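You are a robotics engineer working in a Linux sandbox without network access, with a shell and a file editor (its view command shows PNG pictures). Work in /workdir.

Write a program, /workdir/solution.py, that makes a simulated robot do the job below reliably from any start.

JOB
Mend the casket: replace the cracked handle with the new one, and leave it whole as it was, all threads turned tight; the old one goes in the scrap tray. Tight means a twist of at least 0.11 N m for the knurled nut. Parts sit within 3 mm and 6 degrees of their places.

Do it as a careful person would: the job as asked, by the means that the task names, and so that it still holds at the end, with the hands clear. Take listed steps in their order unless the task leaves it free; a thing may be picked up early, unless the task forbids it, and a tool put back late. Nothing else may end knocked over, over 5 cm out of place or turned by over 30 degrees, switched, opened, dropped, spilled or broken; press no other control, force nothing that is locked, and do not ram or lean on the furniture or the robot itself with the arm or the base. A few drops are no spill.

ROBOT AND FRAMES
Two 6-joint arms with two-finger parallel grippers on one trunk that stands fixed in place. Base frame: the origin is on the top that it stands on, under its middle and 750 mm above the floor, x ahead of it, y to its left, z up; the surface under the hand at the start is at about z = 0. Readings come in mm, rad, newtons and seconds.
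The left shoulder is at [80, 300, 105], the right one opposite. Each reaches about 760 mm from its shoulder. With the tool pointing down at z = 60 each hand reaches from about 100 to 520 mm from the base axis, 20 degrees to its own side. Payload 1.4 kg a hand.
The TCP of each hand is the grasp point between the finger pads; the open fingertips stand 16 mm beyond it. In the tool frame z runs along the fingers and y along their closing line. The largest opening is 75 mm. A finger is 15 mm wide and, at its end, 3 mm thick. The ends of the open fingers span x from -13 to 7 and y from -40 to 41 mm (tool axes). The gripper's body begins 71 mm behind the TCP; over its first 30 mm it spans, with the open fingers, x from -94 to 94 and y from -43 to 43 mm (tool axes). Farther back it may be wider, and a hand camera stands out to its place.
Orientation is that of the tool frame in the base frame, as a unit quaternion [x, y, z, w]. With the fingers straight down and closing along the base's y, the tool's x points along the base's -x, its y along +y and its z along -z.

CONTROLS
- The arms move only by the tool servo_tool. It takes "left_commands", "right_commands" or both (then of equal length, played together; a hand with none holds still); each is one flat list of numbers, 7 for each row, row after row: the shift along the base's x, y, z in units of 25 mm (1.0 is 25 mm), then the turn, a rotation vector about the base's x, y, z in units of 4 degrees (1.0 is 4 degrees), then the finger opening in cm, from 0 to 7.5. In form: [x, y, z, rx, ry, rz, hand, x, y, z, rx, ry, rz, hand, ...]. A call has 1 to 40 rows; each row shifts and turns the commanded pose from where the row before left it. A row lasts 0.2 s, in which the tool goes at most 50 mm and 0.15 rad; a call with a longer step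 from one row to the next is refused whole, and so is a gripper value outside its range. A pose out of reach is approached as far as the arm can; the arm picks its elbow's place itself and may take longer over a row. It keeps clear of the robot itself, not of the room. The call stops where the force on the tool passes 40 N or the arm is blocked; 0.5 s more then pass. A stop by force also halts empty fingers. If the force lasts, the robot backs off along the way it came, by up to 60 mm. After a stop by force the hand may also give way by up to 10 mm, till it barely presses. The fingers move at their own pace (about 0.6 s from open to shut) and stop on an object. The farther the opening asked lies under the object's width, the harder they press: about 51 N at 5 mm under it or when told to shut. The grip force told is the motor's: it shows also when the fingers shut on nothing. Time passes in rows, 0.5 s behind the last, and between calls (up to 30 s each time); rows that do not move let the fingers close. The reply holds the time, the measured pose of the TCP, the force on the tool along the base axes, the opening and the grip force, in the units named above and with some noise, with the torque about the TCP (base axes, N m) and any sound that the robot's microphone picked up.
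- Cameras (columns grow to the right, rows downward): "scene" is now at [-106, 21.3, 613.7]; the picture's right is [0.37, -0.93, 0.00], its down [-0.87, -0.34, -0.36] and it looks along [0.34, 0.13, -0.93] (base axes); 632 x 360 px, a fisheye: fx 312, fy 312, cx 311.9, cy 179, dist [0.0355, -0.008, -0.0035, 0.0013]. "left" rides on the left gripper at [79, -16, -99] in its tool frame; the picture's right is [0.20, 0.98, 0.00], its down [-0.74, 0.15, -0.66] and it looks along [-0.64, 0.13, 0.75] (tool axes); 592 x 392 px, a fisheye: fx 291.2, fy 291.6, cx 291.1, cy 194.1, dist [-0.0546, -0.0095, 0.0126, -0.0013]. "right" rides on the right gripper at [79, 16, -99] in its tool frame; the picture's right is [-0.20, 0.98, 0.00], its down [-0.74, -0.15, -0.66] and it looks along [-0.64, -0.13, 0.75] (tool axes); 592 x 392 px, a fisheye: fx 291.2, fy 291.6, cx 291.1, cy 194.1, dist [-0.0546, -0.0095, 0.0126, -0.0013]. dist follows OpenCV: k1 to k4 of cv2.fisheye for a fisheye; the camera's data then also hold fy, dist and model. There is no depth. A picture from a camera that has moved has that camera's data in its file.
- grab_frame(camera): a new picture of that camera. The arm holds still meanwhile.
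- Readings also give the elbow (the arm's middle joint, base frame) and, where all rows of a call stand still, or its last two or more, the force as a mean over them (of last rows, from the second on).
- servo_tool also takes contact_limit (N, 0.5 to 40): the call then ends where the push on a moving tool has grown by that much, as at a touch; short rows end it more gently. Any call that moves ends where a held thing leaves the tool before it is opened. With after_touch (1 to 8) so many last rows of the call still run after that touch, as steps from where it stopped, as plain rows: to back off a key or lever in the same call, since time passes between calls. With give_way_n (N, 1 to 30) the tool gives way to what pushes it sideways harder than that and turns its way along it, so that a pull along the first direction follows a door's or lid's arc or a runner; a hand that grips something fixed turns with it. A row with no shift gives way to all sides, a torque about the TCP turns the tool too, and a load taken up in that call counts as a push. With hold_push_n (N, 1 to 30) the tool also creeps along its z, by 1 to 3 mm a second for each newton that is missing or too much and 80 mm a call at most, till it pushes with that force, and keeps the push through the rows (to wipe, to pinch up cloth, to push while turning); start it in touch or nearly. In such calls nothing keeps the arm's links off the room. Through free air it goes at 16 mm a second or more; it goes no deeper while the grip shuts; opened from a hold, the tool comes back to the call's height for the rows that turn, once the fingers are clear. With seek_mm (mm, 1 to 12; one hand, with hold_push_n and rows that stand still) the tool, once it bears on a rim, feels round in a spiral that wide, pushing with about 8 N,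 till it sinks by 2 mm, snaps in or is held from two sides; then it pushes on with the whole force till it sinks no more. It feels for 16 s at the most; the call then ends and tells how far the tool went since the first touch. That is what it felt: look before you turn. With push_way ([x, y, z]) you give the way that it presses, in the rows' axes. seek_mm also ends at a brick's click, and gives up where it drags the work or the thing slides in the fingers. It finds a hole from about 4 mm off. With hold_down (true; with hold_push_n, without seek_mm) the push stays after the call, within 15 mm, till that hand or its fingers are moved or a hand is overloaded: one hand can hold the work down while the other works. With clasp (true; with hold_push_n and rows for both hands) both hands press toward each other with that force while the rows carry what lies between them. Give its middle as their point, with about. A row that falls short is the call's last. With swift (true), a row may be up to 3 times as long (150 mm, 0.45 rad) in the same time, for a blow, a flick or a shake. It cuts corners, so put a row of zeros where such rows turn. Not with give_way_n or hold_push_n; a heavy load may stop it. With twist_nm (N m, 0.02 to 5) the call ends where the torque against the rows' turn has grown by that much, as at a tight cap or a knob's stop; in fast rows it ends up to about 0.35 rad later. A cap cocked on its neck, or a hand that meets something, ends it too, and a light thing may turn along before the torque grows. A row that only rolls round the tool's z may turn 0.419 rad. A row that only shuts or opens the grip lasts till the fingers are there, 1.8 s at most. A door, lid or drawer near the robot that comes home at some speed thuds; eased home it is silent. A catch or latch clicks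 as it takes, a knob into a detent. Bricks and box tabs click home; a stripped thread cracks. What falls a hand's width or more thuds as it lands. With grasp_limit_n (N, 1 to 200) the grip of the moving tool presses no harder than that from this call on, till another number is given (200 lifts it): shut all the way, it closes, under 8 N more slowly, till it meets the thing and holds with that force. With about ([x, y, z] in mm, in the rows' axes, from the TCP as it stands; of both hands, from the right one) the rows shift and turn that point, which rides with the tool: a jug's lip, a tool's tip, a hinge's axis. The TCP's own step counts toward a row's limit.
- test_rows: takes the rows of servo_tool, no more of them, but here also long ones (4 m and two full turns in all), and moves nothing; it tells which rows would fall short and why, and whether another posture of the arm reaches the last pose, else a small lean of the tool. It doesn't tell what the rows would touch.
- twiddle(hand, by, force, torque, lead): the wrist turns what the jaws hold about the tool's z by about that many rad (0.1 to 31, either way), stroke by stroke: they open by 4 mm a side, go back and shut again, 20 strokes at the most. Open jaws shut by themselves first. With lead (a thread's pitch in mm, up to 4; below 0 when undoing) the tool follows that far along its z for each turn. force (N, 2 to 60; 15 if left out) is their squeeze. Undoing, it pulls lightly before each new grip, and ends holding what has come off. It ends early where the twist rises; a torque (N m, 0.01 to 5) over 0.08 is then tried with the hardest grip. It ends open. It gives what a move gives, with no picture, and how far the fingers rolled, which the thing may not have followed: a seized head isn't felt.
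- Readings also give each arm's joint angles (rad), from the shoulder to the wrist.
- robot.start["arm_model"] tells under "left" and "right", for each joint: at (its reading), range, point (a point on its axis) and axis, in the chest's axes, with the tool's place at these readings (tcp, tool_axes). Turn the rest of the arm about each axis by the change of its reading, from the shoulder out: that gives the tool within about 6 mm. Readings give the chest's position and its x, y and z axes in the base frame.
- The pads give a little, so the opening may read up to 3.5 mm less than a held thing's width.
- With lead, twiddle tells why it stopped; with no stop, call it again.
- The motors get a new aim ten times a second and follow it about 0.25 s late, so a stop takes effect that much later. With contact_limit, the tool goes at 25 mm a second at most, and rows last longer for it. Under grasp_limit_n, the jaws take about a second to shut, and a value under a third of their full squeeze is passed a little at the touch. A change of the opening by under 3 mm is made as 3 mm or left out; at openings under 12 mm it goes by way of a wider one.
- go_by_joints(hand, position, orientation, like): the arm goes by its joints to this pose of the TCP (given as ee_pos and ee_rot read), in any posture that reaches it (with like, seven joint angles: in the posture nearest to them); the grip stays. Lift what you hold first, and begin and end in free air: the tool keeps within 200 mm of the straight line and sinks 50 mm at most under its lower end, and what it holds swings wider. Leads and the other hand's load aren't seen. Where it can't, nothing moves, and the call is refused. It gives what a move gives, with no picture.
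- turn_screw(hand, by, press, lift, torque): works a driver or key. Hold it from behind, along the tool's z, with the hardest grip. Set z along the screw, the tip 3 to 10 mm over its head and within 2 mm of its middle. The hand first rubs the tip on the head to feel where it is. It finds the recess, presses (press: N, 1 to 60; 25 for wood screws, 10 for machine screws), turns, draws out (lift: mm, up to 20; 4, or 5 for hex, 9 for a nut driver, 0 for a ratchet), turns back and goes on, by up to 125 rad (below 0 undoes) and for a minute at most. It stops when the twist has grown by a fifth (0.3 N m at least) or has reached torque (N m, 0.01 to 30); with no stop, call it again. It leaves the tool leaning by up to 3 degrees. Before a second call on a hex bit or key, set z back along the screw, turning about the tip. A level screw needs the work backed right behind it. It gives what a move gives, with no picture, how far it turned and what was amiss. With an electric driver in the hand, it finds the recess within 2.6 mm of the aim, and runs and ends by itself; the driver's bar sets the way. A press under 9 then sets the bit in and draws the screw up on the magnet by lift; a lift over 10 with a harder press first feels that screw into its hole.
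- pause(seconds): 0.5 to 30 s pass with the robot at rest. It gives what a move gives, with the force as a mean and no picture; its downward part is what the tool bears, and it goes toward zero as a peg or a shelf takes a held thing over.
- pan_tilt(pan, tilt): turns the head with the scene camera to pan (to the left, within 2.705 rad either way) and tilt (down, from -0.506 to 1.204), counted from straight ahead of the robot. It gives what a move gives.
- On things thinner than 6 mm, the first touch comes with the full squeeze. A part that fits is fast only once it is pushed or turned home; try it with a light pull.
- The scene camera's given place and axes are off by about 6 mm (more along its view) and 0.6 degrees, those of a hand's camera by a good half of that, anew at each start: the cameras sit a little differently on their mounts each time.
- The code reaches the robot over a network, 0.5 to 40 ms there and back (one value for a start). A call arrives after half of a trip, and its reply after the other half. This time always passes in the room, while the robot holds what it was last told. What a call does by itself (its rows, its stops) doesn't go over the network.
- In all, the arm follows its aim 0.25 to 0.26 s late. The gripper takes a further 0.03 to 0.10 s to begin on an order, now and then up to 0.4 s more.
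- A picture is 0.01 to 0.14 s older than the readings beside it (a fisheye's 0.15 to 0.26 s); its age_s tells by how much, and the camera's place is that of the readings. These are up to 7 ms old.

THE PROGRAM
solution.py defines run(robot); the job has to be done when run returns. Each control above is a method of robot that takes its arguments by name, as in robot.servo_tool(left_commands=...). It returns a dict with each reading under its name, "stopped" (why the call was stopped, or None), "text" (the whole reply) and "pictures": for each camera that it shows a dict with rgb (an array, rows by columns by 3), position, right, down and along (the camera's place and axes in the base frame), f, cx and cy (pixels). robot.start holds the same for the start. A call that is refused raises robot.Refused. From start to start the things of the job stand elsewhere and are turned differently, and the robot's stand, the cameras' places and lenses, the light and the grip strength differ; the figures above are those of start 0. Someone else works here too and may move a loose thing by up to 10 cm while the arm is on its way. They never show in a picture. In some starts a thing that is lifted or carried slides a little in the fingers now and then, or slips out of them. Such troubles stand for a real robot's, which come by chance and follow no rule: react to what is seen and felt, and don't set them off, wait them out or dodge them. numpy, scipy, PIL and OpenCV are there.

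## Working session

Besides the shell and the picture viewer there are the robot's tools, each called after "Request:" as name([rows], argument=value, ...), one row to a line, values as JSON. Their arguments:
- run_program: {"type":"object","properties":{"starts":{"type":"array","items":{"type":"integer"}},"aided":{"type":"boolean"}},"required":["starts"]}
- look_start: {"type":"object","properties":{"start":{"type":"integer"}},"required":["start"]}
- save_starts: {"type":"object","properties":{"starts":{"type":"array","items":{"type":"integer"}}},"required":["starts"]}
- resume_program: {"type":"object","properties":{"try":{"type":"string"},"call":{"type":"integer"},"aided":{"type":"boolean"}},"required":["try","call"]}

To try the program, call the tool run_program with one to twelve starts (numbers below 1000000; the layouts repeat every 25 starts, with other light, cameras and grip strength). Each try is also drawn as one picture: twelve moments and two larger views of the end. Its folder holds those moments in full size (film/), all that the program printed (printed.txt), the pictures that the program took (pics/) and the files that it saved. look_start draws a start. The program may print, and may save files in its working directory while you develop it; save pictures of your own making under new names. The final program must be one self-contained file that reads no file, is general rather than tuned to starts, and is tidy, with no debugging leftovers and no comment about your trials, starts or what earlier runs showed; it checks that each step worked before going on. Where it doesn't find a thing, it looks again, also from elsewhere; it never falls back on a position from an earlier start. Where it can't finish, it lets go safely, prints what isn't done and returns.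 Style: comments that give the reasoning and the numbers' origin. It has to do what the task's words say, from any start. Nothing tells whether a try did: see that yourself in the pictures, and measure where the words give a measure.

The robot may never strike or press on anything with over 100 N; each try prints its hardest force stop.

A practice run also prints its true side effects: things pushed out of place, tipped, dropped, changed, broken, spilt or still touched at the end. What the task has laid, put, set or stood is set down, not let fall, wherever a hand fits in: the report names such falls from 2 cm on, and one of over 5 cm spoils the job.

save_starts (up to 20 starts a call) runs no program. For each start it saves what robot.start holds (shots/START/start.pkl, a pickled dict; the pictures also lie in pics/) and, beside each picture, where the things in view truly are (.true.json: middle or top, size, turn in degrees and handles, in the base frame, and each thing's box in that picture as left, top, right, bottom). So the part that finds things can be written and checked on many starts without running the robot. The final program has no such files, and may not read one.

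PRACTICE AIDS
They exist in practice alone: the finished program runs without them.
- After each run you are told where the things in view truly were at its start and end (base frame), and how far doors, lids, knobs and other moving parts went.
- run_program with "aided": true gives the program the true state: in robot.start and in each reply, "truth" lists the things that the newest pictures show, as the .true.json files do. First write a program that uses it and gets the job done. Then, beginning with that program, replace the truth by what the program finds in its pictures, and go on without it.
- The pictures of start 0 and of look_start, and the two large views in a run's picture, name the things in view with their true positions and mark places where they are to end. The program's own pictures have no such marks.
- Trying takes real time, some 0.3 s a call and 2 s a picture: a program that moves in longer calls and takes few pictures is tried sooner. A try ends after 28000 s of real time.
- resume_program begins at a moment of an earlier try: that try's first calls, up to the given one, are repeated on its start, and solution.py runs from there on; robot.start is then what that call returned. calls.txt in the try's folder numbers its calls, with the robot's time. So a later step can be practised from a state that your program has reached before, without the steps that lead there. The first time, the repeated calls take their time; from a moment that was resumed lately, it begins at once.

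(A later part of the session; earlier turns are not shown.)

```bash
cd /workdir && cat > an59.py <<'EOF'
import sys,re,glob
for d in sorted(glob.glob(f'runs/{sys.argv[1]}*')):
    print('##',d); last=None
    for l in open(d+'/dev.txt'):
        l=l.strip()
        if l.startswith(('Trouble','FAULT','FAILED','FALLEN','clearing','stood','== step 5','== step 6','Traceback')):
            l=re.sub(r"'size': \[[^]]*\], |, 'foot_top_z': \[[^]]*\]|'name': |'centre': |'yaw': |'tilt': |[{}']| handle|\.0\b",'',l); l=re.sub(r'\s+',' ',l)
            if l!=last: print(' ',l[:170])
            last=l
EOF
python3 an59.py 035; ls runs/035_start400 runs/035_start400/pics | head -20; ls runs/035_start400/pics | wc -l
```

```text
## runs/035_start400
  FAULT old edge [131. -26. 122.] [-1.59 0.26 0.35]
  Trouble: thrown
  FALLEN cracked 3 0.92 [241.34 263.58 38.82] [82.48 15.27 4.52] [new, [387, 112, 18], 56, 0, cracked, [236, 268, 62], -99, 16]
  FALLEN cracked 3 0.93 [239.82 260.44 41.77] [77.82 15.69 -1.13] [new, [387, 112, 18], 56, 0, cracked, [236, 268, 62], -99, 16]
  Trouble: there is no room to stand a up
  FALLEN cracked 3 0.95 [241.82 261.68 39.08] [77.68 14.59 5.47] [new, [387, 112, 18], 56, 0, cracked, [235, 268, 62], -100, 16]
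  FALLEN cracked 3 0.95 [240.28 262.4 39.51] [77.71 14.83 8.71] [new, [387, 112, 18], 56, 0, cracked, [235, 268, 62], -100, 16]
  Trouble: there is no room to stand a up
  FALLEN cracked 3 0.94 [243.44 261.79 38.55] [76.99 14.27 -0.33] [new, [387, 112, 18], 56, 0, cracked, [237, 268, 62], -101, 16]
  FALLEN cracked 3 0.94 [241.51 262.79 39.18] [78.04 14.82 13.48] [new, [387, 112, 18], 56, 0, cracked, [237, 268, 62], -101, 16]
  clearing 0.112 [491.23 212.49 28. 1.2 0. -0.24]
  stood [477.79 211.15 39.57 1.2 -0.03 -0.15] 18.1
  == step 5 done at call 421
  FAULT new lid [ -0. -14. 122.] [ 0.82 0.12 -0.72]
  Trouble: thrown
  FALLEN fallen 3 0.77 [354.54 102.54 8.56] [ 99.11 -0.46 -95.14] [new, [331, 104, 11], 100, 96, cracked, [236, 368, 22], -179, 0]
  Trouble: there is no room to stand a up
  FALLEN fallen 3 0.75 [354.17 103.06 9.39] [ 98.12 -0.75 -102.54] [new, [330, 105, 11], 99, 96, cracked, [236, 368, 22], -179, 0]
  Trouble: there is no room to stand a up
  FALLEN fallen 3 0.76 [354.04 102.73 7.96] [ 95.82 -0.72 -94.9 ] [new, [330, 106, 11], 97, 96, cracked, [236, 368, 22], -179, 0]
  Trouble: there is no room to stand a up
  FALLEN fallen 3 0.75 [355.78 103.22 7.54] [ 94.17 -1.48 -95.68] [new, [332, 106, 11], 95, 96, cracked, [236, 368, 22], -179, 0]
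  Trouble: there is no room to stand a up
  FALLEN fallen 3 0.75 [357.18 102.55 7.91] [ 93.24 -0.24 -95.18] [new, [333, 106, 11], 94, 96, cracked, [236, 368, 22], -179, 0]
  Trouble: there is no room to stand a up
  FAILED 6 fitting the new
## runs/035_start401
  FAULT old edge [-118. -26. 122.] [-0.89 0.16 0.28]
  Trouble: thrown
  FALLEN cracked 3 0.91 [318.73 196.24 38.74] [136.03 18.42 8.61] [new, [386, -76, 18], -173, 0, cracked, [309, 203, 59], -42, 20]
  FALLEN cracked 3 0.93 [315.86 202.2 35.64] [138.13 19.79 7.3 ] [new, [386, -76, 18], -173, 0, cracked, [309, 203, 59], -42, 20]
  clearing 0.002 [255.08 99.04 28. -1.4 0. 0.13]
  stood [247.18 138.73 27.15 -1.42 -0.35 0.07] 18.2
  == step 5 done at call 381
  FAULT new lid [ 23. -7. 122.] [ 0.01 -0.15 -0.64]
  Trouble: thrown
  FALLEN fallen 2 0.83 [421.41 77.84 74.6 ] [-1.52 -1.11 84.87] [new, [415, 59, 72], 179, 93, cracked, [247, 317, 22], 1, 0]
  Trouble: there is no room to stand a up
  FALLEN fallen 3 0.76 [421.34 86.72 71.14] [171.39 -7.39 -81. ] [new, [414, 69, 73], 173, 63, cracked, [247, 317, 22], 1, 0]
  Trouble: there is no room to stand a up
  FALLEN fallen 3 0.77 [420.67 83.86 72.57] [170.23 -2.13 -78.05] [new, [414, 66, 72], 170, 93, cracked, [247, 317, 22], 1, 0]
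  Trouble: there is no room to stand a up
  FALLEN fallen 2 0.82 [421.79 84.04 75.75] [170.8 0.16 -85.58] [new, [413, 67, 72], 171, 93, cracked, [247, 317, 22], 1, 0]
  Trouble: there is no room to stand a up
  FALLEN fallen 3 0.77 [420.59 85.14 72.63] [168.13 -2.82 -92.17] [new, [412, 67, 72], 168, 93, cracked, [247, 317, 22], 1, 0]
  Trouble: there is no room to stand a up
  FAILED 6 fitting the new
## runs/035_start402
  FAULT old edge [-104. 14. 122.] [-1.62 -0.04 0.22]
  Trouble: thrown
  FALLEN cracked 3 0.9 [267.92 229.3 43.4 ] [106.56 22.5 -31.58] [new, [289, -91, 18], 166, 0, cracked, [253, 236, 60], -75, 45]
  FALLEN cracked 3 0.78 [268.42 230.25 42.1 ] [105.3 23.45 -39.66] [new, [289, -91, 18], 166, 0, cracked, [253, 236, 60], -75, 45]
  clearing 0.015 [107.69 24.07 28. -0.8 0. -0.69]
  stood [85.89 31.74 25.7 -0.78 -0.35 -0.72] 16.6
  == step 5 done at call 351
  FAULT new bench [ 159. -107. 122.] [-0.44 0.22 -0.86]
  Trouble: thrown
  FALLEN fallen 2 0.86 [332.93 -66.65 9.72] [131.68 -4.62 101.46] [new, [342, -50, 11], 129, 96, cracked, [246, 315, 22], 0, 0]
  Trouble: the fingers are 0 mm apart, not 15
  FALLEN fallen 2 0.85 [299.41 -70.8 8.42] [131.75 -6.31 78.27] [new, [313, -55, 11], 129, 96, cracked, [246, 315, 22], 0, 0]
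  Trouble: there is no room to stand a up
  FALLEN fallen 2 0.87 [306.09 -72.05 8.27] [136.27 -5.36 89.76] [new, [314, -56, 11], 134, 96, cracked, [246, 315, 22], 0, 0]
  Trouble: there is no room to stand a up
  FALLEN fallen 2 0.85 [311.04 -74.09 11.64] [144.99 -2.75 92.88] [new, [318, -56, 11], 143, 96, cracked, [246, 315, 22], 0, 0]
  Trouble: there is no room to stand a up
  FALLEN fallen 2 0.86 [314.81 -74.31 8.26] [151.88 0.04 85.88] [new, [319, -54, 11], 152, 96, cracked, [246, 315, 22], 0, 0]
  Trouble: there is no room to stand a up
  FAILED 6 fitting the new
## runs/035_start403
  FAULT old bench [165. 8. 122.] [-2.33 0.12 0.77]
  Trouble: thrown
  FALLEN cracked 3 0.67 [120.31 246.61 24.89] [ 79.37 -10.45 76.56] [new, [381, 48, 18], 144, 0, cracked, [145, 245, 33], -101, 55]
  FALLEN cracked 0 0 None False [new, [381, 48, 18], 144, 0, cracked, [145, 245, 33], -101, 55]
  Trouble: the cracked cant be made out
  FALLEN cracked 0 0 None False [new, [381, 48, 18], 144, 0, cracked, [145, 245, 33], -101, 55]
  Trouble: the cracked cant be made out
  FALLEN cracked 0 0 None False [new, [381, 48, 18], 144, 0, cracked, [145, 245, 33], -101, 55]
  Trouble: the cracked cant be made out
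  FALLEN cracked 0 0 None False [new, [381, 48, 18], 144, 0, cracked, [145, 245, 33], -101, 55]
  Trouble: the cracked cant be made out
  FALLEN cracked 0 0 None False [new, [381, 48, 18], 144, 0, cracked, [145, 245, 33], -101, 55]
  Trouble: the cracked cant be made out
  FAILED 5 scrapping the cracked
## runs/035_start404
  FAULT old tray [-204. 26. 122.] [-1.67 0.3 0.56]
  Trouble: thrown
  FALLEN cracked 3 0.72 [330.99 315.64 16.21] [77.45 26.84 -9.39] [new, [299, -71, 18], 13, 0, cracked, [326, 328, 41], -104, 173]
  FALLEN cracked 3 0.81 [333.63 336.59 52.14] [ 78.22 2.53 -179.08] [new, [299, -71, 18], 13, 0, cracked, [326, 328, 41], -104, 173]
  Trouble: the cracked is out of reach
  FALLEN cracked 3 0.8 [333.23 333.91 55.26] [ 76.93 3.07 174.76] [new, [299, -71, 18], 13, 0, cracked, [326, 328, 41], -104, 173]
  FALLEN cracked 3 0.82 [332.05 339.18 53.87] [ 80.05 4.88 171.41] [new, [299, -71, 18], 13, 0, cracked, [326, 328, 41], -104, 173]
  Trouble: the cracked is out of reach
  FALLEN cracked 3 0.65 [330.97 302.19 16.97] [ 79.1 16.48 -10.99] [new, [299, -71, 18], 13, 0, cracked, [326, 328, 41], -104, 173]
  FALLEN cracked 3 0.67 [354.98 408.88 12.93] [ 72.62 15.42 -10.44] [new, [299, -71, 18], 13, 0, cracked, [326, 328, 41], -104, 173]
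  Trouble: the fingers are 23 mm apart, not 15
  FALLEN cracked 3 0.87 [324.77 318.26 45.47] [ 71.98 11.32 177.04] [new, [299, -71, 18], 13, 0, cracked, [314, 308, 34], -111, 166]
  FALLEN cracked 3 0.87 [323.47 319.98 44.73] [ 73.22 12.36 175.94] [new, [299, -71, 18], 13, 0, cracked, [314, 308, 34], -111, 166]
  Trouble: there is no room to stand a up
  FALLEN cracked 3 0.9 [307.98 316.29 47.27] [ 69.5 10.86 158.26] [new, [299, -71, 18], 13, 0, cracked, [306, 308, 35], -109, 153]
  FALLEN cracked 3 0.64 [292.99 321.2 12.98] [63.12 -6.74 64.03] [new, [299, -71, 18], 13, 0, cracked, [306, 308, 35], -109, 153]
  clearing 0.025 [190.45 -35.53 28. 0.2 0. -1.12]
  stood [189.27 -36.14 23.93 0.2 -0.02 -1.07] 16.7
  Trouble: the fingers are 0 mm apart, not 17
  FAILED 5 scrapping the cracked
## runs/035_start407
  FAULT old bench [-174. -6. 122.] [-0.4 0.24 0.79]
  Trouble: thrown
  FALLEN cracked 3 0.44 [298.61 -55.77 0.97] [ 85.77 -42.87 -57.29] [new, [154, 261, 18], -100, 0, cracked, [333, 334, 18], -11, 0]
  FALLEN cracked 2 0.54 [ 370.77 -103.45 -55.51] [167.35 12.66 132.95] [new, [154, 261, 18], -100, 0, cracked, [333, 334, 18], -11, 0]
  Trouble: the fingers are 0 mm apart, not 15
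  FALLEN cracked 2 0.51 [ 364.94 -106.18 -5.16] [-179.91 -18.8 4.54] [new, [154, 261, 18], -100, 0, cracked, [333, 334, 18], -11, 0]
  FALLEN cracked 3 0.53 [ 418.21 -232.93 -15.08] [179.02 -11.12 0.53] [new, [154, 261, 18], -100, 0, cracked, [333, 334, 18], -11, 0]
  Trouble: the right arm was stopped: stopped in row 1 (right hand): the arm was blocked (hand on something outside); the commanded pose is now the measured one
  FALLEN cracked 3 0.87 [ 336.44 -322.83 -4.45] [ 93.64 -6.76 -18.64] [new, [154, 261, 18], -100, 0, cracked, [333, 334, 18], -11, 0]
  Trouble: the cracked or the tray is out of reach
  FALLEN cracked 3 0.84 [ 328.42 -341.03 26.45] [ 89.4 0.67 178.42] [new, [154, 261, 18], -100, 0, cracked, [333, 334, 18], -11, 0]
  FALLEN cracked 3 0.89 [ 327.61 -337.6 31.04] [ 89.62 0.73 174.89] [new, [154, 261, 18], -100, 0, cracked, [333, 334, 18], -11, 0]
  Trouble: the right arm was stopped: stopped in row 9 (right hand): the force on the tool passed its limit at 46 N (the readings are from after the stop); the commanded po
  FALLEN cracked 3 0.9 [ 326.98 -337.47 30.98] [ 89.92 0.74 174.43] [new, [154, 261, 18], -100, 0, cracked, [333, 334, 18], -11, 0]
  FALLEN cracked 3 0.88 [ 327.76 -338.53 30.36] [ 89.44 1.18 172.97] [new, [154, 261, 18], -100, 0, cracked, [333, 334, 18], -11, 0]
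  Trouble: the right arm was stopped: stopped in row 9 (right hand): the force on the tool passed its limit at 44 N (the readings are from after the stop); the commanded po
  FAILED 5 scrapping the cracked
## runs/035_start409
  FAULT old lid [ 39. 17. 122.] [-2.15 0.19 0.65]
  Trouble: thrown
  FALLEN cracked 3 0.91 [332.33 54.63 59.99] [52.61 -0.74 22.89] [new, [169, 99, 18], 137, 0, cracked, [341, 51, 80], -128, 0]
  == step 5 done at call 288
  FAULT new lid [ 11. 32. 122.] [-0.51 -0.02 -0.81]
  Trouble: thrown
  FALLEN fallen 3 0.73 [337.95 10.01 72.04] [147.32 7.78 -66.18] [new, [330, -4, 78], 146, 70, cracked, [244, 314, 22], -180, 0]
  Trouble: there is no room to stand a up
  FALLEN fallen 3 0.76 [335.21 13.36 76.89] [150.65 4.73 -86.46] [new, [329, -2, 75], 150, 96, cracked, [244, 314, 22], -180, 0]
  Trouble: the left arm was stopped: stopped in row 3 (left hand): the held thing left the tool; the commanded pose is now the measured one
  FALLEN fallen 3 0.76 [335.62 14.42 73.83] [ 151.03 3.59 -100.73] [new, [328, -2, 75], 151, 104, cracked, [244, 314, 22], -180, 0]
  Trouble: there is no room to stand a up
  FALLEN fallen 3 0.77 [335.18 14.17 74.56] [ 147.12 2.35 -107.08] [new, [327, 0, 75], 146, 104, cracked, [244, 314, 22], -180, 0]
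  Trouble: there is no room to stand a up
  Trouble: the new is nowhere to be seen
  FAILED 6 fitting the new
## runs/035_start412
  FAULT old tray [255. 79. 122.] [-1.28 0.14 0.58]
  Trouble: thrown
  FALLEN cracked 3 0.59 [297.33 269.87 0.61] [ 93.81 -20.33 -3.45] [new, [171, 141, 18], -125, 0, cracked, [282, 319, 33], -85, 8]
  FALLEN cracked 3 0.89 [287.52 325.48 9.36] [96.87 2.38 -2.28] [new, [171, 141, 18], -125, 0, cracked, [282, 319, 33], -85, 8]
  Trouble: there is no room to stand a up
  FALLEN cracked 3 0.91 [287.73 326.16 9.44] [98.31 2.16 1.13] [new, [171, 141, 18], -125, 0, cracked, [281, 320, 33], -83, 5]
  == step 5 done at call 313
  FAULT new edge [ 28. 75. 122.] [-2.18 0.13 -0.03]
  Trouble: thrown
  FALLEN fallen 3 0.83 [215.73 108.78 11.97] [106.51 1.05 -91.47] [new, [192, 104, 11], -73, 96, cracked, [246, 319, 22], 1, 0]
  Trouble: there is no room to stand a up
  FALLEN fallen 3 0.83 [213.71 107.76 14.18] [105.76 0.31 -98.45] [new, [189, 104, 11], -75, 96, cracked, [246, 319, 22], 1, 0]
  Trouble: there is no room to stand a up
  FALLEN fallen 3 0.82 [215.38 109.8 10.86] [100.68 0.96 -93.18] [new, [190, 106, 11], -78, 96, cracked, [246, 319, 22], 1, 0]
  Trouble: there is no room to stand a up
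  FALLEN fallen 3 0.81 [214.72 110.33 9.18] [ 98.87 0.23 -88.94] [new, [190, 107, 11], -81, 96, cracked, [246, 319, 22], 1, 0]
  Trouble: there is no room to stand a up
  FALLEN fallen 3 0.81 [214.82 111.4 12.36] [ 95.79 0.82 -92.23] [new, [190, 109, 11], -84, 96, cracked, [246, 319, 22], 1, 0]
  Trouble: there is no room to stand a up
  FAILED 6 fitting the new
## runs/035_start416
  FAULT old bench [-79. 126. 122.] [-2.17 0.16 0.8 ]
  Trouble: thrown
  FALLEN cracked 3 0.55 [274.81 190.05 12.87] [ 95.24 -5.7 -99.17] [new, [208, 19, 18], 19, 0, cracked, [281, 192, 11], -88, 96]
  FALLEN cracked 3 0.57 [275.3 191.22 9.5 ] [ 95.81 -8.07 -92.02] [new, [208, 19, 18], 19, 0, cracked, [281, 192, 11], -88, 96]
  Trouble: the cracked is out of reach
  FALLEN cracked 3 0.55 [275.01 189.06 10.57] [ 94.98 -5.32 -95.95] [new, [208, 19, 18], 19, 0, cracked, [281, 192, 11], -88, 96]
  FALLEN cracked 3 0.55 [275.32 189.34 8.6 ] [ 96.74 -10.78 -87.56] [new, [208, 19, 18], 19, 0, cracked, [281, 192, 11], -88, 96]
  Trouble: the cracked is out of reach
  FALLEN cracked 3 0.55 [274.79 190.4 15.2 ] [ 95.74 -5.12 -102.5 ] [new, [208, 19, 18], 19, 0, cracked, [281, 192, 11], -88, 96]
  FALLEN cracked 3 0.57 [275.43 188.31 7.71] [ 97.88 -12.88 -89.22] [new, [208, 19, 18], 19, 0, cracked, [281, 192, 11], -88, 96]
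  Trouble: the cracked is out of reach
  FALLEN cracked 3 0.56 [275.16 190.05 9. ] [ 95.14 -6.82 -89.79] [new, [208, 19, 18], 19, 0, cracked, [281, 192, 11], -88, 96]
  FALLEN cracked 3 0.55 [274.89 189.83 10.11] [ 95.32 -6.07 -95.34] [new, [208, 19, 18], 19, 0, cracked, [281, 192, 11], -88, 96]
  Trouble: the cracked is out of reach
  FALLEN cracked 3 0.55 [275.02 192. 9.4 ] [ 95.27 -7.3 -91.52] [new, [208, 19, 18], 19, 0, cracked, [281, 192, 11], -88, 96]
  FALLEN cracked 3 0.57 [274.81 189.7 8.83] [ 95.61 -8.91 -85.57] [new, [208, 19, 18], 19, 0, cracked, [281, 192, 11], -88, 96]
  Trouble: the cracked is out of reach
  FAILED 5 scrapping the cracked
## runs/035_start419
  FAULT old bench [-160. 81. 122.] [-1.5 0.15 0.7 ]
  Trouble: thrown
  FALLEN cracked 3 0.61 [264.41 261.67 21.83] [ 84.77 -11.5 74.93] [new, [382, -39, 18], -64, 0, cracked, [274, 263, 30], -91, 71]
  FALLEN cracked 3 0.75 [265.34 266.43 17.67] [ 90.93 -11.61 62.65] [new, [382, -39, 18], -64, 0, cracked, [274, 263, 30], -91, 71]
  Trouble: the cracked is out of reach
  FALLEN cracked 3 0.74 [266.7 268.89 17.15] [ 91.47 -13.52 58.4 ] [new, [382, -39, 18], -64, 0, cracked, [274, 263, 30], -91, 71]
  FALLEN cracked 3 0.75 [267.45 268.75 16.03] [ 92.33 -14.48 54.2 ] [new, [382, -39, 18], -64, 0, cracked, [274, 263, 30], -91, 71]
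  Trouble: the cracked is out of reach
  FALLEN cracked 3 0.75 [266.53 268.36 17.85] [ 91.56 -13.37 58.98] [new, [382, -39, 18], -64, 0, cracked, [274, 263, 30], -91, 71]
  FALLEN cracked 3 0.75 [265.49 267.95 18.98] [ 90.8 -12. 59.03] [new, [382, -39, 18], -64, 0, cracked, [274, 263, 30], -91, 71]
  Trouble: the cracked is out of reach
  FALLEN cracked 3 0.73 [266.92 267.97 16.67] [ 92.3 -14.81 55.56] [new, [382, -39, 18], -64, 0, cracked, [274, 263, 30], -91, 71]
  FALLEN cracked 3 0.76 [267.2 268.93 15.83] [ 91.81 -14.11 52.19] [new, [382, -39, 18], -64, 0, cracked, [274, 263, 30], -91, 71]
  Trouble: the cracked is out of reach
  FALLEN cracked 3 0.74 [265.9 268.42 18.28] [ 90.89 -12.54 57.14] [new, [382, -39, 18], -64, 0, cracked, [274, 263, 30], -91, 71]
  FALLEN cracked 3 0.75 [266.63 267.22 16.62] [ 91.89 -14.68 60.9 ] [new, [382, -39, 18], -64, 0, cracked, [274, 263, 30], -91, 71]
  Trouble: the cracked is out of reach
  FAILED 5 scrapping the cracked
runs/035_start400:
calls.txt
dev.txt
film
film.png
log.pkl
pics
printed.txt
solution.py
state0.pkl
state1.pkl
state2.pkl
state3.pkl
state4.pkl
state5.pkl

runs/035_start400/pics:
000_left.json
000_left.png
000_right.json
272
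```

```bash
cd /workdir && grep -n "FALLEN fallen" -A7 runs/035_start402/dev.txt | head -12 | cut -c1-200; grep -n "FALLEN fallen" -A5 runs/035_start409/dev.txt | sed -n 8,16p | cut -c1-200; grep -n "def let_go" -B2 -A14 src/d_job.py | head -5; python3 - <<'EOF'
import cv2,numpy as np,glob
ims=[]
for s,k in ((403,-1),(404,5),(416,-1),(419,-1),(402,-1),(409,-1)):
    f=sorted(glob.glob(f'runs/035_start{s}/pics/*_left.png')+glob.glob(f'runs/035_start{s}/pics/*_right.png'))
    f=f[-3] if k<0 else f[int(len(f)*0.62)]
    im=cv2.imread(f)[:300,30:560].copy(); cv2.putText(im,f[9:17]+f[22:],(5,18),0,0.55,(0,255,255),1); ims.append(im)
cv2.imwrite('pics/m1.png',np.vstack([np.hstack(ims[:3]),np.hstack(ims[3:])]))
EOF
```

```text
214:    FALLEN fallen handle 2 0.86 [332.93 -66.65   9.72] [131.68  -4.62 101.46] [{'name': 'new handle', 'centre': [342.0, -50.0, 11.0], 'size': [188.0, 24.0, 35.0], 'yaw': 129.0, 'tilt': 96, 'foot_t
215-    plan 0 [-0.84 -0.84  0.1   0.    0.  ] [353.13 -48.06   2.3 ]
216-Trouble: the fingers are 0 mm apart, not 15
217-    measure new handle 0 0.62 0.22 [327.06 -81.56   2.3   -1.97]
218-    survey {'new handle': array([319.  , -70.  ,   2.23]), 'tray': array([247., 308.,   0.])}
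219-    measure new handle 0 0.67 0.27 [309.66 -63.9    2.28   0.31]
220:    FALLEN fallen handle 2 0.85 [299.41 -70.8    8.42] [131.75  -6.31  78.27] [{'name': 'new handle', 'centre': [313.0, -55.0, 11.0], 'size': [188.0, 24.0, 35.0], 'yaw': 129.0, 'tilt': 96, 'foot_t
221-    plan 0 [-0.84 -0.84  0.1   0.    0.  ] [320.28 -53.01   2.3 ]
222-    survey {'casket': array([313.  , 125.  ,   2.09]), 'new handle': None, 'tray': array([250., 308.,   0.])}
223-Trouble: there is no room to stand a handle up
224-463 t653 fix (False, 28, 0, 0, 25) pinch [-261.7  105.9  170.7] w 13.8 F [-4.1 -1.5 -4.8] Mz 0.07 cask [311.0, 131.0, 42.0] -62.0 0 new[-250  109  174]-152/98
225-    sink 3 1.8 lag 25 band 21
207:    FALLEN fallen handle 3 0.76 [335.21  13.36  76.89] [150.65   4.73 -86.46] [{'name': 'new handle', 'centre': [329.0, -2.0, 75.0], 'size': [188.0, 24.0, 35.0], 'yaw': 150.0, 'tilt': 96, 'foot_to
208-    plan 0 [-0.51 -0.51  0.1   0.    0.  ] [321.39 -10.93   2.63]
209-    sink 4.9 1.4 lag 33 band 21
210-    sink 4.9 1.4 lag 39 band 21
211-    sink 4.9 1.7 lag 41 band 21
212-    sink 4.9 1.9 lag 46 band 21
--
238:    FALLEN fallen handle 3 0.76 [335.62  14.42  73.83] [ 151.03    3.59 -100.73] [{'name': 'new handle', 'centre': [328.0, -2.0, 75.0], 'size': [188.0, 24.0, 35.0], 'yaw': 151.0, 'tilt': 104, 'foo
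239-    plan 0 [-0.51 -0.51  0.1   0.    0.  ] [322.58  -9.8    2.64]
973-    # ------------------------------------------------------------ the whole
974-
975:    def let_go(self):
976-        """Sets down whatever is in the fingers, at its resting place if that can be reached, and lifts them clear."""
977-        try:
```

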